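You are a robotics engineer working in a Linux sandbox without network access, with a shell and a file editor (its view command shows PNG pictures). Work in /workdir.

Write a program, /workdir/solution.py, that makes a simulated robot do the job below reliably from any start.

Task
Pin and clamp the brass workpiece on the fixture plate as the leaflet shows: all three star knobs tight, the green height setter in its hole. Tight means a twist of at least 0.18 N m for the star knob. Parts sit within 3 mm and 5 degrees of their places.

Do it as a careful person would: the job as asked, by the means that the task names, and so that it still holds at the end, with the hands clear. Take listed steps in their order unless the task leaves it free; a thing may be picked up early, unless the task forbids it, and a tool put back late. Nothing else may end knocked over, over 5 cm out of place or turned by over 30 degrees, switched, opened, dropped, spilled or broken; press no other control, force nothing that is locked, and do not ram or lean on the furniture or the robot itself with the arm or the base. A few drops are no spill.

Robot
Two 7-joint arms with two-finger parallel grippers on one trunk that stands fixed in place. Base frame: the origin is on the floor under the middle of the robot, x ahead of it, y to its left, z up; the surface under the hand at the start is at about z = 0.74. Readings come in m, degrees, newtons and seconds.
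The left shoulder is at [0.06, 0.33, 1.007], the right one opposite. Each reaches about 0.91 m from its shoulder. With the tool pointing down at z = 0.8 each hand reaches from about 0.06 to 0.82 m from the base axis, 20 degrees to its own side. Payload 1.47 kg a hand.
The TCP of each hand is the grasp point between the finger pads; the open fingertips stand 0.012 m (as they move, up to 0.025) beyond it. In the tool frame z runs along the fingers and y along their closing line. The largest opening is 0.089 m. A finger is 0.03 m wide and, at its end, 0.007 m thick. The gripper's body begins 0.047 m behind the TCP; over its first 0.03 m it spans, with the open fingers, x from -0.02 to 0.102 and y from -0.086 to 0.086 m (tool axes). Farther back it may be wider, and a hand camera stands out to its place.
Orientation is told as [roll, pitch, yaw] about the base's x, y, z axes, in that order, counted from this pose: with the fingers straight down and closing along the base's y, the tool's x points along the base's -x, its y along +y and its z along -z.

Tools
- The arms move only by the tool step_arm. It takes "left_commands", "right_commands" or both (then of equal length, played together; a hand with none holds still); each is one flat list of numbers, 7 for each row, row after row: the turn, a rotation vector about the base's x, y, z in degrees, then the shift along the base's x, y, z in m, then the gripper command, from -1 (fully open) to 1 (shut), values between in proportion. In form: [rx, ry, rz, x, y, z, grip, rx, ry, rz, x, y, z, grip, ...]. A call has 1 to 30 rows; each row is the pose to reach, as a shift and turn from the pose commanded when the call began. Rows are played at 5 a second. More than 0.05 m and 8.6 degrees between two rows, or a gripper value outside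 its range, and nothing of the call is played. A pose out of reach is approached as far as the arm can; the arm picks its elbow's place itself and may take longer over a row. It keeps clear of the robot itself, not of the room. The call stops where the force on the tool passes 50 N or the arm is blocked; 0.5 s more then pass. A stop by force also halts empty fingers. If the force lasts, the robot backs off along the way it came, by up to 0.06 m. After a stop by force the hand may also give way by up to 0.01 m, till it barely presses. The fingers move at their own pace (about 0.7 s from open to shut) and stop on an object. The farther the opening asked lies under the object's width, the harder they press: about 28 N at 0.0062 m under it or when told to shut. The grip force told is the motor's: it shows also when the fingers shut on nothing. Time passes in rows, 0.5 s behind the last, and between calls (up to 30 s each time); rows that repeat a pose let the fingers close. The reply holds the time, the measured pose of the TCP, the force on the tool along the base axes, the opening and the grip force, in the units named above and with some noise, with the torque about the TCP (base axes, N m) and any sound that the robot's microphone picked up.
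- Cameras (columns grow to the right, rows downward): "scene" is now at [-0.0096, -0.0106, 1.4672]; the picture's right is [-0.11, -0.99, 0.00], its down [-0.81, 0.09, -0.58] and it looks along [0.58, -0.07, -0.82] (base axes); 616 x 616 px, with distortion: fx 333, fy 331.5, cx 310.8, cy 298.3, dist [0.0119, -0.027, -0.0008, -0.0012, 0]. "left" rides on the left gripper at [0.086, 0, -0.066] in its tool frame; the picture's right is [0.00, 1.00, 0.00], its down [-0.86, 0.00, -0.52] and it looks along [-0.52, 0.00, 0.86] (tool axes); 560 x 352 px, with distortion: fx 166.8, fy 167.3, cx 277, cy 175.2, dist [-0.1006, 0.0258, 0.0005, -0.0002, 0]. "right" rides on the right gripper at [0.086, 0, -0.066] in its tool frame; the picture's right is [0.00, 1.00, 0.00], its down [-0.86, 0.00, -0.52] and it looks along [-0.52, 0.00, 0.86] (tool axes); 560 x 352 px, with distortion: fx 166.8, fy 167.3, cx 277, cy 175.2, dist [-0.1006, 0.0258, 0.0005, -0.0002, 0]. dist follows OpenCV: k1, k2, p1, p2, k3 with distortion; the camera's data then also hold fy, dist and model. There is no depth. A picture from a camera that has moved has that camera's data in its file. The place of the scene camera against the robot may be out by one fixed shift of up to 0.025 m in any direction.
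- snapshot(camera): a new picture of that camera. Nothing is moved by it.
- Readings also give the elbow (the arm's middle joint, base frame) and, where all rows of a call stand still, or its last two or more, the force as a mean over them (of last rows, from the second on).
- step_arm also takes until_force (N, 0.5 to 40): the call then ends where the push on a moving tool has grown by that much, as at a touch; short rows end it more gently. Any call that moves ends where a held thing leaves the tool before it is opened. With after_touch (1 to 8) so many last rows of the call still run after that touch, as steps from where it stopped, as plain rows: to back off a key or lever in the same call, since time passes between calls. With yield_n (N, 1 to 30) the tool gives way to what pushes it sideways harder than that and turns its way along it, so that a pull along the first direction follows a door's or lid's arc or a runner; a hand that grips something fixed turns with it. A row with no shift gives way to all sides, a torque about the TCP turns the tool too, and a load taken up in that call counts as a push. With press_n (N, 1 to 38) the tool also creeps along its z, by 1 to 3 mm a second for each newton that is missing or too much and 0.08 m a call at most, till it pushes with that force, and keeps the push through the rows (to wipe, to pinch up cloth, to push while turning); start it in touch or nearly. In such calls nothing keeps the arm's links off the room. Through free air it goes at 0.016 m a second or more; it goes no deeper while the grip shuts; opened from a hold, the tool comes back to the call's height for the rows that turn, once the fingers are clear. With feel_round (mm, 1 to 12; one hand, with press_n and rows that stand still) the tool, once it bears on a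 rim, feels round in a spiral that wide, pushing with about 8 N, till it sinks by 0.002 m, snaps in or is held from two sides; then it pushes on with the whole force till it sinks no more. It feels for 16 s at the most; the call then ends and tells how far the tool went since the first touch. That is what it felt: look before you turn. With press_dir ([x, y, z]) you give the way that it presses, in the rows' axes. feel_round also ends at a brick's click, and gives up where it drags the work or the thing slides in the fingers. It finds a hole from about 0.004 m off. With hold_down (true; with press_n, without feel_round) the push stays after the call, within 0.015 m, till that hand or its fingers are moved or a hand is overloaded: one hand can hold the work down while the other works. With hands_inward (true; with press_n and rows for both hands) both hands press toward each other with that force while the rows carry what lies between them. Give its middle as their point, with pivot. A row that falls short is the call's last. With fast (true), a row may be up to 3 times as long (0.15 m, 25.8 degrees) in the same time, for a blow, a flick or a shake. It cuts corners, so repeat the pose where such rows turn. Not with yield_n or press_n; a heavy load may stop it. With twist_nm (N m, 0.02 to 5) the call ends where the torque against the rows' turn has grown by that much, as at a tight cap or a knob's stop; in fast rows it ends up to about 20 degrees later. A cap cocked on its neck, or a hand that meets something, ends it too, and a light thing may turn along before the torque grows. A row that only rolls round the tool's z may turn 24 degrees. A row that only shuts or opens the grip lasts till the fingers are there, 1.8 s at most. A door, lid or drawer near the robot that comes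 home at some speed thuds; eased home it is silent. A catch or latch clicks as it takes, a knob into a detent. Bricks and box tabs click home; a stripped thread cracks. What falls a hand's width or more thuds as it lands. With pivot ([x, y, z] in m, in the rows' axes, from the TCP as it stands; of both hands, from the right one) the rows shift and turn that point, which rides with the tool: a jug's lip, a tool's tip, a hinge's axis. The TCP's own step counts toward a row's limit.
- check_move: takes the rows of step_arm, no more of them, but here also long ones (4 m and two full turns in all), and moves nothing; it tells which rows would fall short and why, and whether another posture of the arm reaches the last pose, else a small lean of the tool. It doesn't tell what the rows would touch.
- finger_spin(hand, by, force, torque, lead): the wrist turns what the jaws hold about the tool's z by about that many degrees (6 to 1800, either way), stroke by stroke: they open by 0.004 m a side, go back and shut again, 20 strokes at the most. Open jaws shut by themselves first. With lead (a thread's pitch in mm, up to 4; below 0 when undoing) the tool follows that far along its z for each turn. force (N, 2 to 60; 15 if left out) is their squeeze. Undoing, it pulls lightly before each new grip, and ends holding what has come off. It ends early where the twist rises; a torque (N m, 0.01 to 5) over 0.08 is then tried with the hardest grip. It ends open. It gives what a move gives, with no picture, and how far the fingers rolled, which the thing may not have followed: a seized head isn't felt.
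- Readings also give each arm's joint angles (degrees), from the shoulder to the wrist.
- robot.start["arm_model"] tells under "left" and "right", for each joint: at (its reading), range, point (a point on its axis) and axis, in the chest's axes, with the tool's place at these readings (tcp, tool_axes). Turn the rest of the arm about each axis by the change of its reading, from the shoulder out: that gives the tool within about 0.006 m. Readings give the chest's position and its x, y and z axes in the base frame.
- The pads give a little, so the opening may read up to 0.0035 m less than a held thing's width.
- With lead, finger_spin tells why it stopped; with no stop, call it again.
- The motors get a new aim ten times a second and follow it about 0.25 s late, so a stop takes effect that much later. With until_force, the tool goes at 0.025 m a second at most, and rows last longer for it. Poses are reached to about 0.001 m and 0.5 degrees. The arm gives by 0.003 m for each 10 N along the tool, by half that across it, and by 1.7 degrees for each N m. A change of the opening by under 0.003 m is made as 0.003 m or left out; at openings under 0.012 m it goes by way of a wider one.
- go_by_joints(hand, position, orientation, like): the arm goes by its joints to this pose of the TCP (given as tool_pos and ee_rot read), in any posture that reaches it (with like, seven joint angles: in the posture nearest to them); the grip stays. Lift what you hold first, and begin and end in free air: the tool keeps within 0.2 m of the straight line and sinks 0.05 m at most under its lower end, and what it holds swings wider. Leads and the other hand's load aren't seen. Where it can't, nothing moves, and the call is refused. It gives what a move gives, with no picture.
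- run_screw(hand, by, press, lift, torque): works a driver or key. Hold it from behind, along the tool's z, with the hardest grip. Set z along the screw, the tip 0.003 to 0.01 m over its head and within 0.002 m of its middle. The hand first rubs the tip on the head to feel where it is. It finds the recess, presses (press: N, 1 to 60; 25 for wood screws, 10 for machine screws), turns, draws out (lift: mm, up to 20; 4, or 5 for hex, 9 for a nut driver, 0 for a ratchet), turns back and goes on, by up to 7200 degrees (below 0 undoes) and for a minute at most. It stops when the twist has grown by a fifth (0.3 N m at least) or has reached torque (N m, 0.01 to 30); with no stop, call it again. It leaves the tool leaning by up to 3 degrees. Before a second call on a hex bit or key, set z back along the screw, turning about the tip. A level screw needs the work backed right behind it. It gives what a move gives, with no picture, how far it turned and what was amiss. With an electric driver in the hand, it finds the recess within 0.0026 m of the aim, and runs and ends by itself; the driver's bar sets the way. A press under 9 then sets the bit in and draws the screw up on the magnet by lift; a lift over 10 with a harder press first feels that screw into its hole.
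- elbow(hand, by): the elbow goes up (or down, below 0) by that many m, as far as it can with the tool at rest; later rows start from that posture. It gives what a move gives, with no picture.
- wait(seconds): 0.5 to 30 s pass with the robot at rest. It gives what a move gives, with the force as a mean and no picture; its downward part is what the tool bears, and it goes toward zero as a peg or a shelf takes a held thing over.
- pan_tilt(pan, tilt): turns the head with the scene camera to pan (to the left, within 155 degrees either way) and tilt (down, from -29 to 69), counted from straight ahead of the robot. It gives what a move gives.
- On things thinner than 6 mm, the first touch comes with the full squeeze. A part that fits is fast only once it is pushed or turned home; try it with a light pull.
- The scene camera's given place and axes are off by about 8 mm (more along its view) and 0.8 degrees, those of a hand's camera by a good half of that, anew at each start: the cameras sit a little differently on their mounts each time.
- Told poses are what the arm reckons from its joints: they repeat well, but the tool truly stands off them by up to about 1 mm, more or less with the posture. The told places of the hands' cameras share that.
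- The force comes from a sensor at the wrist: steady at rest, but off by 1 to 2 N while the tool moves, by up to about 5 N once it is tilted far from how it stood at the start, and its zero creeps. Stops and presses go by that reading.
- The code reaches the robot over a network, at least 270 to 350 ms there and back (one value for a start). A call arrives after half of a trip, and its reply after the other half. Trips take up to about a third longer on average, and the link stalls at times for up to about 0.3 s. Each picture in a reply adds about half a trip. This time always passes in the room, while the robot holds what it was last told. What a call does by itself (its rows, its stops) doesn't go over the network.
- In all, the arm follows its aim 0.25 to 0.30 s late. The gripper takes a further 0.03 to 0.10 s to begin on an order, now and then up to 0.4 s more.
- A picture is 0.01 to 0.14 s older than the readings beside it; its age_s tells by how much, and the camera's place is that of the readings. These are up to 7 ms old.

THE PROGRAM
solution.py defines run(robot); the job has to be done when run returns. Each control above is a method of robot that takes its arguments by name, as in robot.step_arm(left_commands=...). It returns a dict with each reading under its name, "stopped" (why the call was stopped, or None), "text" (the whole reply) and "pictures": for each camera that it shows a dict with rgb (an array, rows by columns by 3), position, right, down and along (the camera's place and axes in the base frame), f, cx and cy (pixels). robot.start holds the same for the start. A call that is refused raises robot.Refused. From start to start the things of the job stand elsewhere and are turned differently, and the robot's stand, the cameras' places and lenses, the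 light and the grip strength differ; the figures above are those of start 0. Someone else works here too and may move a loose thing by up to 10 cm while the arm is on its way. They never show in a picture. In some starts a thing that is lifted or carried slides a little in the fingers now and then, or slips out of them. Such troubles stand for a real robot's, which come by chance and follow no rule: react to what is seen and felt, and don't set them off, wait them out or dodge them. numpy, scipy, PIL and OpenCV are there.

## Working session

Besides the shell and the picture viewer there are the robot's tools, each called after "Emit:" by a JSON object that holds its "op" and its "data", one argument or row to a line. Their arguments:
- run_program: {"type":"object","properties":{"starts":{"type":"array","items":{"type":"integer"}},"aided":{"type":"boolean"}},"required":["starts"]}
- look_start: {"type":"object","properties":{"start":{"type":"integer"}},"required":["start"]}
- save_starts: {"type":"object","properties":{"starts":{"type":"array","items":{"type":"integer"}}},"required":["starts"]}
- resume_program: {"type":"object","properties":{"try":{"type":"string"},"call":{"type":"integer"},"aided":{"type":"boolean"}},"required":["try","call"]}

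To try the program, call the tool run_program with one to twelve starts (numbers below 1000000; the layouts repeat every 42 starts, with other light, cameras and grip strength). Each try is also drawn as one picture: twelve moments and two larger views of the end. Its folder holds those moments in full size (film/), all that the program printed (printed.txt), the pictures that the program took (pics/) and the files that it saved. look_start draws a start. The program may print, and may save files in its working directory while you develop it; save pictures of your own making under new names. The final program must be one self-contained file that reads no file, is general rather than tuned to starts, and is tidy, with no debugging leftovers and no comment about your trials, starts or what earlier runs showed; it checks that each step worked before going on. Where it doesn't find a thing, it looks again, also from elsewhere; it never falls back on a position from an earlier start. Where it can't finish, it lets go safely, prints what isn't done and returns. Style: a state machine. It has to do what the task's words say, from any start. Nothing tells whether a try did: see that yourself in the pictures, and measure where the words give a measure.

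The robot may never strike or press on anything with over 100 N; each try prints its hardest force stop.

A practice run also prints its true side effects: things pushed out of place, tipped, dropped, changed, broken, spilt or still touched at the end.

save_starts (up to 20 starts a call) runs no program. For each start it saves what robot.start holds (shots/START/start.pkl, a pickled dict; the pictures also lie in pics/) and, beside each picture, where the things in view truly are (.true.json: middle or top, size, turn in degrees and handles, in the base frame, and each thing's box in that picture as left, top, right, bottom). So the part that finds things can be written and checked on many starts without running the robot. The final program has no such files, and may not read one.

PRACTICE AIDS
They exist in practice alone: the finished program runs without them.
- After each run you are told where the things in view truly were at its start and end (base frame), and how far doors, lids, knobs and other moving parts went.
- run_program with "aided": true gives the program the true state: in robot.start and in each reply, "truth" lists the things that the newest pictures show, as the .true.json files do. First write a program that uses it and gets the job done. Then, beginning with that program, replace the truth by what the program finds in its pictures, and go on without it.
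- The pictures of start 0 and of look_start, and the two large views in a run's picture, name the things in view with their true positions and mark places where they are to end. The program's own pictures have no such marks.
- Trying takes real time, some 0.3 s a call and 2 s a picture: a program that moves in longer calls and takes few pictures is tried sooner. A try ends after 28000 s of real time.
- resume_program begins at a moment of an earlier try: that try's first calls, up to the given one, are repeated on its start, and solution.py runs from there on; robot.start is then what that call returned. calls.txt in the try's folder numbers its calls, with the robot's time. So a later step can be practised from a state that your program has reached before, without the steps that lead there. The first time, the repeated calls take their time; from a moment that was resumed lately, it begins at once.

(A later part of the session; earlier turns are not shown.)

View /workdir/v/a.png

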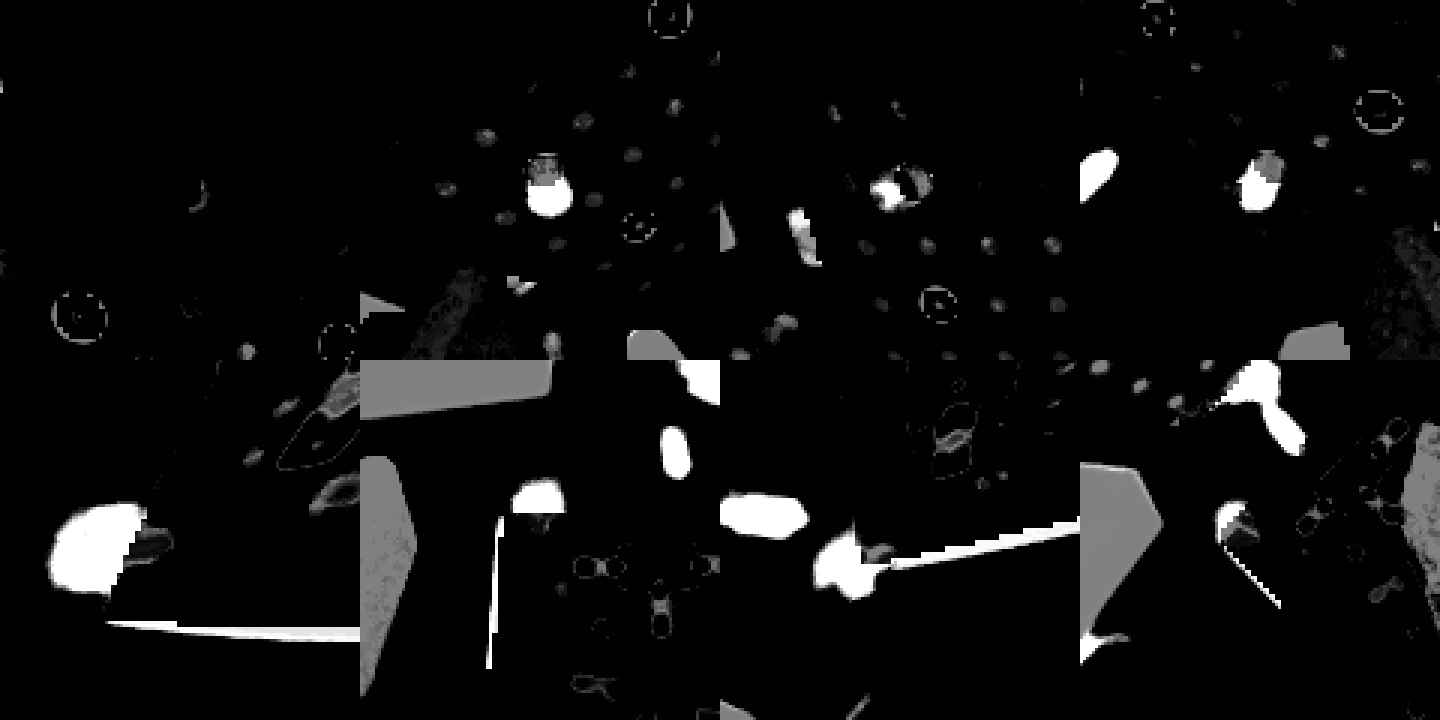

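```bash
cd /workdir; ls -la . src dev; wc -l src/*.py; cat build.sh dev_head.py common.py
```

```text
.:
total 204
drwxr-xr-x  9 agent agent  4096 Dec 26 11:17 .
drwxr-xr-x 22 root  root   4096 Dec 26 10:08 ..
-rwxr-xr-x  1 agent agent   304 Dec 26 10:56 build.sh
-rw-r--r--  1 agent agent  1351 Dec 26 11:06 common.py
-rw-r--r--  1 agent agent 51128 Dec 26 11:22 core.py
drwxr-xr-x  2 agent agent  4096 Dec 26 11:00 dev
-rw-r--r--  1 agent agent  1137 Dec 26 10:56 dev_head.py
-rwxr-xr-x  1 agent agent    58 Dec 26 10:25 mk.sh
drwxr-xr-x  2 agent agent  4096 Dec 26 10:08 pics
drwxr-xr-x 22 agent agent  4096 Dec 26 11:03 runs
drwxr-xr-x 49 agent agent  4096 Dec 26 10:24 shots
-rw-r--r--  1 agent agent 51128 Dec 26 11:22 solution.py
drwxr-xr-x  2 agent agent  4096 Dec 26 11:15 src
drwxr-xr-x  3 agent agent  4096 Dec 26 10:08 start0
-rw-r--r--  1 agent agent  2028 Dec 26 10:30 t1.py
-rw-r--r--  1 agent agent  1039 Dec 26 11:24 t10.py
-rw-r--r--  1 agent agent  3850 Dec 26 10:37 t2.py
-rw-r--r--  1 agent agent  2120 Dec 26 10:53 t3.py
-rw-r--r--  1 agent agent  1468 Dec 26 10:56 t4.py
-rw-r--r--  1 agent agent  1415 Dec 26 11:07 t5.py
-rw-r--r--  1 agent agent  1741 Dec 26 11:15 t6.py
-rw-r--r--  1 agent agent  2966 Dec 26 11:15 t7.py
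-rw-r--r--  1 agent agent  2181 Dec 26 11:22 t8.py
-rw-r--r--  1 agent agent   966 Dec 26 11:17 t9.py
drwxr-xr-x  2 agent agent  4096 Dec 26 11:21 v
-rw-r--r--  1 agent agent  3948 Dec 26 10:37 xlib.py

dev:
total 12
drwxr-xr-x 2 agent agent 4096 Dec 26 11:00 .
drwxr-xr-x 9 agent agent 4096 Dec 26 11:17 ..
-rw-r--r-- 1 agent agent 2252 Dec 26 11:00 data1.py

src:
total 64
drwxr-xr-x 2 agent agent  4096 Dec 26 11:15 .
drwxr-xr-x 9 agent agent  4096 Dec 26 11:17 ..
-rw-r--r-- 1 agent agent  8024 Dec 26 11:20 a_geometry.py
-rw-r--r-- 1 agent agent  3736 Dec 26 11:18 b_shapes.py
-rw-r--r-- 1 agent agent 17650 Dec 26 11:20 c_vision.py
-rw-r--r-- 1 agent agent 14442 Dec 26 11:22 c_work_finder.py
-rw-r--r-- 1 agent agent  7276 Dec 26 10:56 d_motion.py
  197 src/a_geometry.py
   74 src/b_shapes.py
  312 src/c_vision.py
  278 src/c_work_finder.py
  176 src/d_motion.py
 1037 total
#!/bin/bash
# build.sh            -> final solution.py ; build.sh dev.py -> sources + dev helpers + that file
cd /workdir
cat src/*.py > core.py
if [ -z "$1" ]; then cp core.py solution.py; else cat core.py dev_head.py "$@" > solution.py; fi
python3 -c "import ast;ast.parse(open('solution.py').read())"


# ---------------------------------------------------------------- DEV
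import pickle, time, traceback, io
def log(*a):
    with open('log.txt','a') as f: f.write(' '.join(str(v) for v in a)+'\n')
np.set_printoptions(suppress=True, precision=4, linewidth=200)
class Recorder:
    def __init__(s, robot):
        s._r=robot; s.Refused=robot.Refused; s.start=robot.start; s.n=0; s.clock=0
        s.f=open('calls.pkl','wb'); pickle.dump(('start',{},robot.start),s.f)
    def __getattr__(s,name):
        def call(**kw):
            try: rep=getattr(s._r,name)(**kw)
            except s.Refused as e:
                pickle.dump((name,kw,('refused',str(e))),s.f); log('REFUSED',name,e); raise
            s.n+=1; s.clock=rep.get('clock',s.clock)
            pickle.dump((name,kw,rep),s.f); s.f.flush()
            extra=[l for l in rep['text'].split('\n') if not l.startswith(('clock','left_','right_','chest','head','taken','left joints','right joints'))]
            if extra and name!='check_move': log(f'   [{s.n} t={s.clock}]',name,{k:v for k,v in kw.items() if 'commands' not in k},extra)
            return rep
        return call
import json, pickle, numpy as np, cv2
def truth(s):
    seen={}
    for c in ['scene','left','right']:
        for t in json.load(open(f'/workdir/shots/{s}/pics/000_{c}.true.json'))['things']:
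            seen[(t['name'],tuple(t['centre']))]=t
    return [seen[k] for k in sorted(seen)]
def start(s): return pickle.load(open(f'/workdir/shots/{s}/start.pkl','rb'))
def K(p): return np.array([[p['f'],0,p['cx']],[0,p.get('fy',p['f']),p['cy']],[0,0,1.]])
def proj(p,P):
    P=np.asarray(P,float); sh=P.shape[:-1]
    R=np.array([p['right'],p['down'],p['along']],float)
    q=(P.reshape(-1,3)-np.array(p['position']))@R.T
    x=q[:,0]/q[:,2]; y=q[:,1]/q[:,2]
    k1,k2,p1,p2,k3=p['dist']; r2=x*x+y*y
    f=1+k1*r2+k2*r2*r2+k3*r2**3
    xd=x*f+2*p1*x*y+p2*(r2+2*x*x); yd=y*f+p1*(r2+2*y*y)+2*p2*x*y
    return np.stack([p['f']*xd+p['cx'],p['fy']*yd+p['cy']],-1).reshape(sh+(2,))
def ortho(p,x0,x1,y0,y1,z,res):
    xs=np.arange(x1,x0,-res); ys=np.arange(y1,y0,-res)
    X,Y=np.meshgrid(xs,ys,indexing='ij')
    uv=proj(p,np.stack([X,Y,np.full_like(X,z)],-1)).astype(np.float32)
    return cv2.remap(p['rgb'],uv[...,0],uv[...,1],cv2.INTER_CUBIC)

def calls(d):
    out=[]
    with open(f'/workdir/runs/{d}/calls.pkl','rb') as f:
        while True:
            try: out.append(pickle.load(f))
            except (EOFError,pickle.UnpicklingError): return out
```

```bash
cd /workdir; cat src/a_geometry.py src/b_shapes.py
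```

```text
"""Milling set-up: pin and clamp a brass workpiece on a fixture plate with two arms.

The hand cameras are calibrated on the plate's hole grid. Parts are found by fitting
their shapes to the pictures, stood upright by a handover where they lie, measured in
the fingers over their holes and lowered under force control. Every step is checked.
"""
import functools
import itertools
from types import SimpleNamespace

import cv2
import numpy as np
from scipy.optimize import least_squares
from scipy.spatial.transform import Rotation

cv2.setNumThreads(1)

# ---------------------------------------------------------------- geometry

MM = 0.001
X, Y, Z = np.eye(3)


def unit(v):
    return v / (np.linalg.norm(v, axis=-1, keepdims=True) + 1e-12)


def turn(axis, degrees):
    return cv2.Rodrigues(np.asarray(axis, float) * np.radians(degrees))[0]


def turn_vector(matrix):
    return Rotation.from_matrix(matrix).as_rotvec(degrees=True)


def angle_between(a, b):
    return np.degrees(np.arccos(np.clip(unit(a) @ unit(b), -1, 1)))


def swing(a, b):
    """The shortest turn that takes direction a to direction b."""
    axis = np.cross(a, b)
    if np.linalg.norm(axis) < 1e-9:
        axis = np.cross(a, X if abs(a[0]) < 0.9 else Y)
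    return turn(unit(axis), angle_between(a, b))


def circle(radius, count=24):
    a = np.arange(count) * 2 * np.pi / count
    return radius * np.c_[np.cos(a), np.sin(a)]


def rectangle(length, width):
    return np.array([[1, -1], [1, 1], [-1, 1], [-1, -1]]) * [length / 2, width / 2]


def at_height(points, z):
    return np.c_[points, np.full(len(points), z)]


def lattice(*axes):
    return np.stack(np.meshgrid(*axes, indexing="ij"), -1).reshape(-1, len(axes))


class Pose:
    """A rigid motion; calling it maps points."""

    def __init__(self, p=(0, 0, 0), R=None):
        self.p = np.array(p, float)
        self.R = np.eye(3) if R is None else np.array(R, float)

    def __call__(self, points):
        return np.asarray(points) @ self.R.T + self.p

    def __matmul__(self, other):
        return Pose(self(other.p), self.R @ other.R)

    @property
    def inverse(self):
        return Pose(-self.R.T @ self.p, self.R.T)

    @property
    def axis(self):
        return self.R[:, 2]

    def shifted(self, by):
        return Pose(self.p + by, self.R)

    def turned(self, matrix, about):
        return Pose(about + matrix @ (self.p - about), matrix @ self.R)


class Solid:
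    """A convex prism along z, given in millimetres."""

    def __init__(self, outline, low, high, colour=0):
        self.outline = np.array(outline, float) * MM
        self.low, self.high, self.colour = low * MM, high * MM, colour
        self.sides = np.roll(self.outline, -1, 0) - self.outline
        self.normals = unit(self.sides[:, ::-1] * [1, -1])
        self.planes = np.r_[at_height(self.normals, 0), [Z, -Z]]
        self.limits = np.r_[(self.normals * self.outline).sum(1), self.high, -self.low]

    def depth(self, points):
        """How far points lie inside; below zero outside."""
        return (self.limits - points @ self.planes.T).min(-1)

    def entry(self, eye, rays, inset=0.0):
        """The multiples of the rays from the eye at which they enter; infinite for a miss."""
        rate = rays @ self.planes.T
        ratio = (self.limits - inset - self.planes @ eye) / np.where(np.abs(rate) < 1e-12, 1e-12, rate)
        enters = np.where(rate < 0, ratio, 0).max(-1)
        leaves = np.where(rate >= 0, ratio, np.inf).min(-1)
        return np.where(leaves > np.maximum(enters, 0), enters, np.inf)

    @property
    def corners(self):
        return np.r_[at_height(self.outline, self.low), at_height(self.outline, self.high)]

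    def rim(self, step):
        """Evenly spaced points round the outline, with their tangents."""
        lengths = np.linalg.norm(self.sides, axis=1)
        ends = np.cumsum(lengths)
        count = max(12, int(ends[-1] / step))
        way = (np.arange(count) + 0.5) * ends[-1] / count
        side = np.searchsorted(ends, way)
        tangents = unit(self.sides)[side]
        return self.outline[side] + tangents * (way - ends[side] + lengths[side])[:, None], tangents


class Shape:
    """A union of solids with through holes: its edges as seen, and points on its skin."""

    def __init__(self, name, solids, holes=(), step=2.0, round_=False):
        self.name, self.solids, self.round, self.step = name, solids, round_, step * MM
        self.holes = np.array(holes, float).reshape(-1, 3) * MM
        self.height = max(s.high for s in solids)
        corners = np.concatenate([s.outline for s in solids])
        self.centre = np.r_[(corners.min(0) + corners.max(0)) / 2, self.height / 2]
        rims, skin = [], []
        for index, solid in enumerate(solids):
            flat, along = solid.rim(self.step)
            outward = at_height(along[:, ::-1] * [1, -1], 0)
            inner = lattice(*(np.arange(a + self.step * 0.75, b, self.step * 1.5)
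                              for a, b in zip(solid.outline.min(0), solid.outline.max(0))))
            inner = inner[solid.depth(at_height(inner, (solid.low + solid.high) / 2)) > 0]
            for earlier in solids[:index]:
                if (earlier.low, earlier.high) == (solid.low, solid.high):
                    inner = inner[earlier.depth(at_height(inner, (solid.low + solid.high) / 2)) <= 0]
            for x, y, radius in self.holes:
                inner = inner[np.hypot(*(inner - [x, y]).T) > radius + MM]
            for z, way in ((solid.low, -Z), (solid.high, Z)):
                points = at_height(flat, z)
                rims.append(np.c_[points, at_height(along, 0)][self.free(points + 0.2 * MM * (outward - way))
                                                               & self.free(points + 0.2 * MM * way)])
                traits = [*way, solid.colour, (1.5 * self.step) ** 2]
                skin.append(np.c_[at_height(inner, z), np.tile(traits, (len(inner), 1))])
            levels = self.levels(solid, 1.5 * self.step)
            area = np.linalg.norm(solid.sides, axis=1).sum() * (solid.high - solid.low) / len(flat) / len(levels)
            for z in levels:
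                skin.append(np.c_[at_height(flat, z), outward, np.tile([solid.colour, area], (len(flat), 1))])
        for (x, y, radius), z in itertools.product(self.holes, (0, self.height)):
            ring = circle(1, 20)
            rims.append(np.c_[at_height(ring * radius + [x, y], z), at_height(ring[:, ::-1] * [-1, 1], 0)])
        self.rims = np.concatenate(rims)
        skin = np.concatenate(skin)
        skin = skin[self.free(skin[:, :3] + 0.2 * MM * skin[:, 3:6])]
        self.skin, self.normals = skin[:, :3], skin[:, 3:6]
        self.colours, self.areas = skin[:, 6].astype(int), skin[:, 7]
        self.cloud = np.r_[self.skin, self.rims[:, :3]]
        self.radius = np.linalg.norm(self.cloud - self.centre, axis=1).max()

    @staticmethod
    def levels(solid, step):
        count = max(1, round((solid.high - solid.low) / step))
        return solid.low + (np.arange(count) + 0.5) * (solid.high - solid.low) / count

    def free(self, points):
        return self.gap(points) >= 0

    def gap(self, points):
        """About how far points lie outside; below zero inside."""
        return -np.max([s.depth(points) for s in self.solids], 0)

    def hides(self, eye, points):
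        return np.any([s.entry(eye, points - eye, 0.1 * MM) < 1 for s in self.solids], 0)

    def edges(self, eye):
        """Points and tangents of the rims and flanks that show from an eye in the shape's frame."""
        found = [self.rims]
        for solid in self.solids:
            facing = ((eye[:2] - solid.outline) * solid.normals).sum(1) > 0
            for corner in solid.outline[facing != np.roll(facing, 1)]:
                found.append([[*corner, z, 0, 0, 1] for z in self.levels(solid, self.step)])
        found = np.concatenate(found)
        found = found[~self.hides(eye, found[:, :3])]
        return found[:, :3], found[:, 3:]


# ---------------------------------------------------------------- the kit and the gripper

MAT, BEIGE, BLACK, PLASTIC, STEEL, THREAD, RED, BRASS, BROWN, WOOD, GREEN, WHITE, PAPER, ANY = range(14)
PITCH = 25
INSERTS = [(1, 1), (1, 7), (3, 4)]
PLATE_HEIGHT = 16 * MM


def hole(row, column):
    """A hole's place on the plate in millimetres: rows from the robot, columns from the left."""
    return (row - 2) * PITCH, (4 - column) * PITCH


def turned_part(name, *sections, extra=()):
    solids = [Solid(circle(d / 2), low, high, colour) for d, low, high, colour in sections]
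    return Shape(name, solids + list(extra), round_=True)


def star_arm(degrees):
    outline = np.array([[16.2, -1.5], [16.2, 1.5], [12, 4.2], [-12, 4.2], [-16.2, 1.5], [-16.2, -1.5],
                        [-12, -4.2], [12, -4.2]])
    return Solid(outline @ turn(Z, degrees)[:2, :2].T, 50, 64, PLASTIC)


PIN = turned_part("dowel pin", (12, 1, 35, STEEL), (10, 0, 36, STEEL))
POST = turned_part("heel post", (9.5, 0, 2, BLACK), (11.7, 1.5, 12, BLACK), (18, 11, 33, BLACK),
                   (7, 32, 40, BLACK), (4.5, 39, 42, BLACK))
SETTER = turned_part("height setter", (11.7, 0.5, 12, STEEL), (26, 11, 28, GREEN), (20, 27, 31, BRASS))
KNOB = turned_part("star knob", (7.6, 0.2, 39, THREAD), (16, 38, 51, PLASTIC),
                   extra=[star_arm(a) for a in (0, 60, 120)])
BOARD = Shape("spoil board", [Solid(rectangle(100, 56), 0, 12, BROWN)], [(25, 0, 6.3), (-25, 0, 6.3)], 3)
WORKPIECE = Shape("workpiece", [Solid(rectangle(100, 56), 0, 10, BRASS)], [(25, 0, 6.3), (-25, 0, 6.3)], 3)
CLAMP = Shape("strap clamp", [Solid([[-9.5, -11], [47, -11], [61.5, -6], [61.5, 6], [47, 11], [-9.5, 11]],
                                    0, 10, RED)], [(0, 0, 3.9), (25, 0, 4.5)], 2.5)
PLATE = Shape("fixture plate", [Solid(rectangle(136, 237), 0, 16, WHITE)],
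              [(*hole(*h), 4 if h in INSERTS else 6.1) for h in itertools.product(range(5), range(9))], 3)
LUG = Shape("plate lug", [Solid(rectangle(22, 22), 0, 5, ANY), Solid(circle(5, 8), 4, 9, ANY)], step=3)
PIN_HOLDER = Shape("pin holder", [Solid(rectangle(150, 96), 0, 16, WOOD)],
                   [(x, y, 6.4) for x in (-50, 0, 50) for y in (-24, 24)], 3)
KNOB_HOLDER = Shape("knob holder", [Solid(rectangle(156, 46), 0, 38, WOOD)],
                    [(x, 0, 4.5) for x in (-58, 0, 58)], 3)
LEAFLET = Shape("leaflet", [Solid([[0, 0], [193, 0], [153, 265]], 0, 420, PAPER)], step=6)

FULL_OPENING = 0.0889
FINGER_HALF_WIDTH = 0.015


def fingertip(opening):
    """How far the fingertips stand beyond the TCP; the linkage swings them out as it shuts."""
    return np.sqrt(0.055 ** 2 - (opening / 2 - 0.009) ** 2) - 0.0299


def gripper_boxes(opening):
    """Boxes round fingers, linkage, body, camera and wrist: low and high corners in the tool frame."""
    h, t = opening / 2 / MM, fingertip(opening) / MM
    finger = [((-15.5, h, t - 18), (15.5, h + 7.5, t)),
              ((-16, h, t - 42), (16, h + 13, t - 18)),
              ((-18, h, t - 52), (18, h + 24, t - 42)),
              ((-18, h, t - 72), (18, h + 36, t - 52)),
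              ((-19, 0, -105), (19, h + 43, t - 68))]
    mirrored = [((a[0], -b[1], a[2]), (b[0], -a[1], b[2])) for a, b in finger]
    body = [((-22, -52, -75), (22, 52, -47)),
            ((-39, -52, -150), (39, 52, -70)),
            ((-48, -48, -300), (48, 48, -150)),
            ((20, -22, -110), (104, 22, -48))]
    return np.array(finger + mirrored + body) * MM


def gripper_shape(opening, with_camera=True):
    boxes = gripper_boxes(opening)[:None if with_camera else -1] / MM
    solids = [Solid(rectangle(*(b - a)[:2] + 1) + (a + b)[:2] / 2, a[2], b[2] + 1, ANY) for a, b in boxes]
    return SimpleNamespace(solids=solids, holes=())
```

```bash
cd /workdir; cat src/c_vision.py
```

```text
# ---------------------------------------------------------------- pictures

# Each material's looks, facing up and facing sideways, as (share, mean, spread) of
# log(red / green), log(blue / green) and log brightness, all relative to the bench mat.
LOOKS = {
    MAT: [[(0.85, (0, 0, 0), (0.03, 0.02, 0.06)), (0.1, (0.07, 0.04, 0.05), (0.04, 0.025, 0.08)),
           (0.05, (0, 0, -0.2), (0.04, 0.03, 0.15))]] * 2,
    BEIGE: [[(1, (0.25, 0.04, 0.58), (0.025, 0.02, 0.14))]] * 2,
    BLACK: [[(0.7, (0.18, 0.19, -0.45), (0.03, 0.03, 0.25)), (0.3, (0.08, 0.09, -0.4), (0.04, 0.035, 0.2))],
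            [(0.6, (0, 0.08, -1.1), (0.05, 0.045, 0.22)), (0.4, (0.15, 0.18, -0.9), (0.045, 0.035, 0.22))]],
    PLASTIC: [[(0.7, (0.22, 0.14, -0.4), (0.025, 0.025, 0.25)), (0.3, (0.14, 0.08, -0.45), (0.04, 0.03, 0.25))],
              [(0.5, (0.2, 0.13, -0.75), (0.035, 0.03, 0.3)), (0.5, (0.06, 0.04, -1.1), (0.06, 0.04, 0.3))]],
    STEEL: [[(0.8, (0.22, 0.08, 0.45), (0.035, 0.025, 0.22)), (0.2, (0.15, 0.04, 0.1), (0.05, 0.03, 0.25))],
            [(0.7, (0.01, -0.03, -0.3), (0.035, 0.022, 0.12)), (0.3, (0.16, 0.03, -0.05), (0.06, 0.035, 0.3))]],
    THREAD: [[(1, (0.21, 0.06, 0), (0.035, 0.025, 0.22))],
             [(0.4, (0.23, 0.08, 0), (0.03, 0.025, 0.3)), (0.6, (0.12, 0.03, -0.3), (0.05, 0.03, 0.16))]],
    RED: [[(1, (1.25, 0.02, -0.1), (0.17, 0.035, 0.16))], [(1, (1.1, -0.04, -0.9), (0.35, 0.05, 0.3))]],
    BRASS: [[(0.75, (0.41, -0.5, 0.35), (0.04, 0.08, 0.2)), (0.25, (0.31, -0.2, 0.9), (0.05, 0.17, 0.15))],
            [(1, (0.22, -0.55, -0.5), (0.11, 0.17, 0.25))]],
    BROWN: [[(1, (0.51, -0.14, 0.13), (0.03, 0.022, 0.12))], [(1, (0.45, -0.18, -0.8), (0.08, 0.05, 0.25))]],
    WOOD: [[(1, (0.49, -0.25, 0.4), (0.035, 0.04, 0.13))], [(1, (0.47, -0.33, -0.48), (0.05, 0.05, 0.2))]],
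    GREEN: [[(1, (-0.37, -0.39, -0.1), (0.17, 0.08, 0.2))], [(1, (-0.6, -0.43, -0.63), (0.12, 0.07, 0.21))]],
    WHITE: [[(0.9, (0.22, 0.13, 0.8), (0.022, 0.022, 0.18)), (0.1, (0.22, 0.12, 0.3), (0.025, 0.025, 0.2))],
            [(0.4, (0.15, 0.09, 0), (0.035, 0.025, 0.3)), (0.6, (0.03, 0.02, -0.4), (0.04, 0.025, 0.17))]],
    PAPER: [[(1, (0.24, 0.09, 0.7), (0.025, 0.022, 0.25))]] * 2,
}
TONE_LOW, TONE_STEP, TONE_COUNT = np.array([-0.9, -0.8, -1.7]), np.array([0.025, 0.025, 0.07]), (100, 46, 42)


def likelihood_tables():
    """Log likelihoods of every tone: per material and facing, and per material as a backdrop."""
    tones = (lattice(*map(np.arange, TONE_COUNT)) + 0.5) * TONE_STEP + TONE_LOW
    faces = np.array([[np.log(sum(share / np.prod(spread) / (1 + (((tones - mean) / spread) ** 2).sum(1) / 5) ** 4
                                  for share, mean, spread in look) + 0.05) for look in LOOKS[material]]
                      for material in range(ANY)], np.float32)
    backdrops = np.r_[faces.max(1), [faces.max((0, 1))]]
    backdrops[PAPER] = backdrops[ANY]
    return faces, backdrops


FACE_TABLE, BACKDROP_TABLE = likelihood_tables()


class View:
    """A picture with its camera, and maps of the depth and material of what is known to be in it."""

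    def __init__(self, picture, mount=Pose()):
        self.told = Pose(picture["position"], np.transpose([picture[k] for k in ("right", "down", "along")]))
        self.camera = self.told @ mount
        self.focal = np.array([picture["f"], picture.get("fy", picture["f"])])
        self.middle = np.array([picture["cx"], picture["cy"]])
        self.lens = np.array(picture.get("dist", np.zeros(5)), float)
        self.rgb = np.asarray(picture["rgb"], np.uint8)
        self.size = np.array(self.rgb.shape[1::-1])
        self.depth = np.full(self.size[::-1] // 2, np.inf, np.float32)
        self.material = np.full(self.depth.shape, ANY, np.uint8)
        self.in_hole = np.zeros(self.depth.shape, bool)
        self.backdrop = None
        self.arms = []

    def smooth(self):
        return cv2.GaussianBlur(self.rgb, (0, 0), 0.6)

    def tones(self):
        """Each pixel's place in the likelihood tables."""
        logs = np.log(cv2.GaussianBlur(self.rgb.astype(np.float32), (0, 0), 0.8) + 8)
        red, green, blue = np.moveaxis(logs, 2, 0)
        tones = np.dstack([red - green, blue - green, logs.mean(2)])
        mat = (tones[..., 0] < -0.11) & (tones[..., 0] > -0.45) & (tones[..., 1] < 0) & (green > np.log(40))
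        if mat.sum() > 500:
            tones -= np.median(tones[mat], 0)
        mat = (np.abs(tones) < [0.1, 0.07, 0.6]).all(2).astype(np.float32)
        local = cv2.GaussianBlur(cv2.resize(np.dstack([mat * tones[..., 2], mat]), None, fx=0.25, fy=0.25,
                                            interpolation=cv2.INTER_AREA), (0, 0), 3)
        tones[..., 2] -= cv2.resize(local[..., 0] / (local[..., 1] + 0.05), tuple(self.size))
        index = np.clip((tones - TONE_LOW) / TONE_STEP, 0, np.subtract(TONE_COUNT, 1)).astype(int)
        return np.ravel_multi_index(np.moveaxis(index, 2, 0), TONE_COUNT).astype(np.int32)

    def evidence(self, points, material, sideways, against=None):
        """Per point, from -1 to 1, how far its pixel looks like that material and not like the backdrop; and whether it shows."""
        if self.backdrop is None:
            near = np.ones((3, 3), np.uint8)
            plain = (cv2.dilate(self.material, near) == cv2.erode(self.material, near)) & ~self.in_hole
            self.backdrop = np.where(plain, self.material, ANY)
        pixels = self.project(points)
        u, v = np.moveaxis(np.clip(pixels + 0.5, 0, self.size - 1).astype(int), -1, 0)
        tone = self.tones[v, u]
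        behind = self.backdrop[v // 2, u // 2] if against is None else against
        odds = FACE_TABLE[material, sideways, tone] - BACKDROP_TABLE[behind, tone]
        return np.clip(odds / 3, -1, 1), self.shows(points, pixels)

    def project(self, points):
        local = (points - self.camera.p) @ self.camera.R
        xy = local[..., :2] / np.maximum(local[..., 2:], 1e-3)
        k1, k2, p1, p2, k3 = self.lens
        r2 = np.minimum((xy ** 2).sum(-1, keepdims=True), 9)
        bent = xy * (1 + r2 * (k1 + r2 * (k2 + r2 * k3)) + 2 * (xy @ [p2, p1])[..., None]) + r2 * [p2, p1]
        return np.clip(bent * self.focal + self.middle, -1e4, 1e4)

    def rays(self, pixels):
        matrix = np.array([[self.focal[0], 0, self.middle[0]], [0, self.focal[1], self.middle[1]], [0, 0, 1]])
        xy = cv2.undistortPointsIter(np.asarray(pixels, float).reshape(-1, 1, 2), matrix, self.lens, None, None,
                                     (cv2.TERM_CRITERIA_COUNT, 12, 0))
        return unit(at_height(xy[:, 0], 1)) @ self.camera.R.T

    @staticmethod
    def sample(image, pixels, how=cv2.INTER_LINEAR):
        flat = pixels.reshape(-1, 2).astype(np.float32)
        padded = np.r_[flat, np.zeros((1024 - len(flat) % 1024, 2), np.float32)].reshape(-1, 1024, 2)
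        values = cv2.remap(image, padded, None, how, borderMode=cv2.BORDER_REPLICATE)
        return values.reshape(-1, *image.shape[2:])[:len(flat)].reshape(*pixels.shape[:-1], *image.shape[2:])

    def cover(self, shape, pose):
        """Notes that a shape stands here and hides what lies behind it."""
        eye, self.backdrop = pose.inverse(self.camera.p), None
        for solid in shape.solids:
            corners = pose(solid.corners)
            ahead = (corners - self.camera.p) @ self.camera.axis > 5 * MM
            if not ahead.any() or solid.depth(eye) > 0:
                continue
            low, high = np.zeros(2, int), self.size // 2
            if ahead.all():
                pixels = self.project(corners) / 2
                spare = 2 + 0.1 * np.ptp(pixels, axis=0).max()
                low = np.clip(pixels.min(0) - spare, low, high).astype(int)
                high = np.clip(pixels.max(0) + spare, low, high).astype(int)
            if (high > low).all():
                v, u = lattice(np.arange(low[1], high[1]), np.arange(low[0], high[0])).T
                rays = self.half_rays()[v, u] @ (self.camera.R.T @ pose.R)
                depth = solid.entry(eye, rays)
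                nearer = depth < self.depth[v, u]
                v, u, depth, rays = v[nearer], u[nearer], depth[nearer], rays[nearer]
                self.depth[v, u], self.material[v, u] = depth, solid.colour
                hits = eye + rays * depth[:, None]
                self.in_hole[v, u] = False
                for x, y, _ in shape.holes:
                    self.in_hole[v, u] |= np.hypot(hits[:, 0] - x, hits[:, 1] - y) < 7.5 * MM

    def clear(self, ground=None):
        """Forgets all that was covered, but for the robot's own hands."""
        self.depth[:], self.material[:], self.in_hole[:], self.backdrop = np.inf, ANY, False, None
        if ground:
            rays = self.half_rays() @ self.camera.R.T
            way = (ground.level - self.camera.p[2]) / np.minimum(rays[..., 2:], -1e-3)
            self.material[:] = ground.material_at(self.camera.p + rays * way)
        for shape, pose in self.arms:
            self.cover(shape, pose)

    known_rays = {}

    def half_rays(self):
        key = (*self.focal, *self.middle)
        if key not in self.known_rays:
            pixels = lattice(*(np.arange(n) * 2 + 0.5 for n in self.depth.shape))[:, ::-1]
            self.known_rays[key] = (self.rays(pixels) @ self.camera.R).reshape(*self.depth.shape, 3)
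        return self.known_rays[key]

    def shows(self, points, pixels=None):
        pixels = self.project(points) if pixels is None else pixels
        inside = ((pixels > 4) & (pixels < self.size - 5)).all(-1)
        distance = np.linalg.norm(points - self.camera.p, axis=-1)
        return inside & (distance < self.sample(self.depth, (pixels - 0.5) / 2, cv2.INTER_NEAREST) + 3 * MM)

    def weight(self, points):
        return np.minimum(1, 0.2 ** 2 / ((points - self.camera.p) ** 2).sum(-1))

    def outline(self, shape, pose):
        """The shape's visible edge points, their pixels, and the edges' normals in the picture."""
        points, tangents = shape.edges(pose.inverse(self.camera.p))
        points, tangents = pose(points), tangents @ pose.R.T
        pixels = self.project(points)
        normals = unit(self.project(points + 0.1 * MM * tangents) - pixels)[:, ::-1] * [1, -1]
        return points, pixels, normals

    def find_edges(self, pixels, normals, reach):
        """Per point, the offset along its normal to the likeliest edge, and that edge's weight."""
        steps = np.arange(-reach - 1, reach + 1.01, 0.5)
        profile = self.sample(self.smooth, pixels[:, None] + steps[:, None] * normals[:, None], cv2.INTER_CUBIC)
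        profile = profile.astype(np.float32)
        slope = np.linalg.norm(profile[:, 2:] - profile[:, :-2], axis=-1)
        before, here, after = slope[:, :-2], slope[:, 1:-1], slope[:, 2:]
        peaks = np.where((here >= before) & (here > after), here, 0)
        best = (np.sqrt(peaks) * np.exp(-0.5 * (steps[2:-2] / reach * 1.3) ** 2)).argmax(1)
        before, here, after, peak = (a[np.arange(len(best)), best] for a in (before, here, after, peaks))
        offset = steps[2:-2][best] + 0.25 * (after - before) / np.maximum(2 * here - before - after, 1e-3)
        contrast = peak / (profile.mean((1, 2)) + 25)
        return np.clip(offset, -reach, reach), np.clip((contrast - 0.04) / 0.15, 0, 1)


def refine(shape, pose, views, slack, reaches=(4, 3, 2, 1.5), basis=np.eye(3)):
    """Fits a shape's pose to the edges in the views.

    slack holds the expected errors of the given pose along and about the basis' axes,
    in millimetres and degrees.
    """
    scale = np.r_[np.array(slack[:3]) * MM, np.radians(slack[3:])]
    moved = np.zeros(6)
    for reach in reaches:
        centre, terms = pose(shape.centre), []
        for view in views:
            points, pixels, normals = view.outline(shape, pose)
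            seen = view.shows(points, pixels)
            if seen.sum() < 6:
                continue
            points, pixels, normals = points[seen], pixels[seen], normals[seen]
            offset, weight = view.find_edges(pixels, normals, reach)
            pull = np.stack([((view.project(points + 1e-5 * e) - pixels) * normals).sum(1) / 1e-5
                             for e in np.eye(3)], 1)
            per_pixel = min(1.0, shape.step * view.focal[0] / np.linalg.norm(centre - view.camera.p) / 2)
            terms.append(np.c_[np.c_[pull @ basis, np.cross(points - centre, pull) @ basis] * scale,
                               offset, weight * per_pixel])
        if not terms:
            break
        terms = np.concatenate(terms)
        jacobian, offset, weight = terms[:, :6], terms[:, 6], terms[:, 7]
        step = np.zeros(6)
        for spread in (reach / 1.5, reach / 2.5, reach / 4):
            w = weight / (1 + ((offset - jacobian @ step) / spread) ** 2) ** 2 / 0.7 ** 2
            step = np.linalg.solve((jacobian.T * w) @ jacobian + np.eye(6), (jacobian.T * w) @ offset - moved)
        moved += step
        step *= scale
        pose = pose.turned(cv2.Rodrigues(basis @ step[3:])[0], centre).shifted(basis @ step[:3])
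    return pose


def edge_support(shape, pose, view):
    """How many of the shape's edge points show in a view, and what share lies on edges there."""
    points, pixels, normals = view.outline(shape, pose)
    seen = view.shows(points, pixels)
    if not seen.any():
        return 0, 0.0
    offset, weight = view.find_edges(pixels[seen], normals[seen], 2)
    return seen.sum(), float(np.mean(weight * np.exp(-0.5 * (offset / 0.8) ** 2)))


def plan_view(view, image, centre, half, step):
    """The image laid out on a level patch round a centre; also the patch's points."""
    xs, ys = (np.arange(-round(h / step), round(h / step) + 1) * step for h in half)
    points = (at_height(lattice(xs, ys), 0) + centre).reshape(len(xs), len(ys), 3)
    return view.sample(image, view.project(points)), points


def match_plate(view, centre, reach, step, rises, yaws):
    """Matches the plate's pattern of holes and inserts round a guess of its top's middle."""
    grey = np.log(view.rgb.astype(np.float32).min(2) + 10)
    colour = view.rgb.astype(np.float32)
    yellow = (colour[..., 0] - colour[..., 2]) / (colour.sum(2) + 30)
    half = np.array([0.085, 0.130])
    detail = lambda image: image - cv2.GaussianBlur(image, (0, 0), 10 * MM / step)
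    best = (-1, None)
    for rise, yaw in itertools.product(rises, yaws):
        flat = plan_view(view, grey, np.zeros(3), half, step)[1] @ turn(Z, yaw)
        gaps = np.linalg.norm(flat[:, :, None, :2] - PLATE.holes[:, :2], axis=-1)
        face = (PLATE.solids[0].depth(flat + 5 * MM * Z) > 0) & (gaps.min(-1) > 6 * MM)
        inserts = gaps[..., PLATE.holes[:, 2] < 5 * MM].min(-1) < 8 * MM
        score = 0
        for image, pattern, weight in ((grey, face, 0.7), (yellow, inserts, 0.3)):
            patch, points = plan_view(view, image, centre + rise * Z, half + reach, step)
            score = score + weight * cv2.matchTemplate(detail(patch), detail(pattern.astype(np.float32)),
                                                       cv2.TM_CCOEFF_NORMED)
        i, j = np.unravel_index(score.argmax(), score.shape)
        if score[i, j] > best[0]:
            top = points[i + face.shape[0] // 2, j + face.shape[1] // 2]
            best = (score[i, j], Pose(top - PLATE_HEIGHT * Z, turn(Z, yaw)))
    return best


def sight_plate(view, guess):
    """The plate's pose from the centres of its open holes, starting within 3 mm; None if too few show."""
    grey = view.rgb.astype(np.float32).mean(2)
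    holes = at_height(PLATE.holes[PLATE.holes[:, 2] > 5 * MM, :2], PLATE_HEIGHT)
    ring, radii = at_height(circle(1), 0), np.arange(2, 10.5, 0.25) * MM
    harmonics = np.c_[ring[:, :2], np.ones(len(ring))]
    pose = guess
    for tolerance in (1.0, 0.6, 0.3, 0.3):
        points = pose(holes[:, None, None] + ring[:, None] * radii[:, None])
        profile = view.sample(grey, view.project(points))
        dark, bright = profile[..., :4].mean(-1, keepdims=True), profile[..., -4:].mean(-1, keepdims=True)
        rim = radii[0] + 0.25 * MM * np.clip((bright - profile) / (bright - dark + 1e-3), 0, 1).sum(-1)
        fit = rim @ np.linalg.pinv(harmonics).T
        good = (((rim - fit @ harmonics.T).std(1) < tolerance * MM) & (bright > 1.4 * dark).all((1, 2))
                & view.shows(points[:, :, -1]).all(1))
        if good.sum() < 10:
            return None
        local = view.camera.inverse(pose(holes + at_height(fit[:, :2], 0)))[good]
        start = view.camera.inverse @ pose
        spin, shift = cv2.solvePnPRefineLM(holes[good], local[:, :2] / local[:, 2:], np.eye(3), None,
                                           cv2.Rodrigues(start.R)[0], start.p.reshape(3, 1).copy())
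        pose = view.camera @ Pose(shift.ravel(), cv2.Rodrigues(spin)[0])
    return pose


def calibrate(sightings):
    """From (told camera pose, plate pose in that camera) pairs: the camera's mount error and the plate's pose."""
    first = sightings[0][0] @ sightings[0][1]

    def unpack(x):
        return (Pose(x[:3] * MM, cv2.Rodrigues(np.radians(x[3:6]))[0]),
                Pose(first.p + x[6:9] * MM, turn(Z, x[9])))

    def misfit(x):
        mount, plate = unpack(x)
        seen = [told @ mount @ relative for told, relative in sightings]
        errors = [np.r_[(s.p - plate.p) / MM, 2 * turn_vector(s.R @ plate.R.T)] for s in seen]
        return np.r_[np.ravel(errors), x[:3] / 40, x[3:6] / 4]

    result = least_squares(misfit, np.zeros(10), loss="soft_l1", f_scale=0.5)
    return (*unpack(result.x), np.abs(result.fun[:-6]).reshape(-1, 6).max(1))
```

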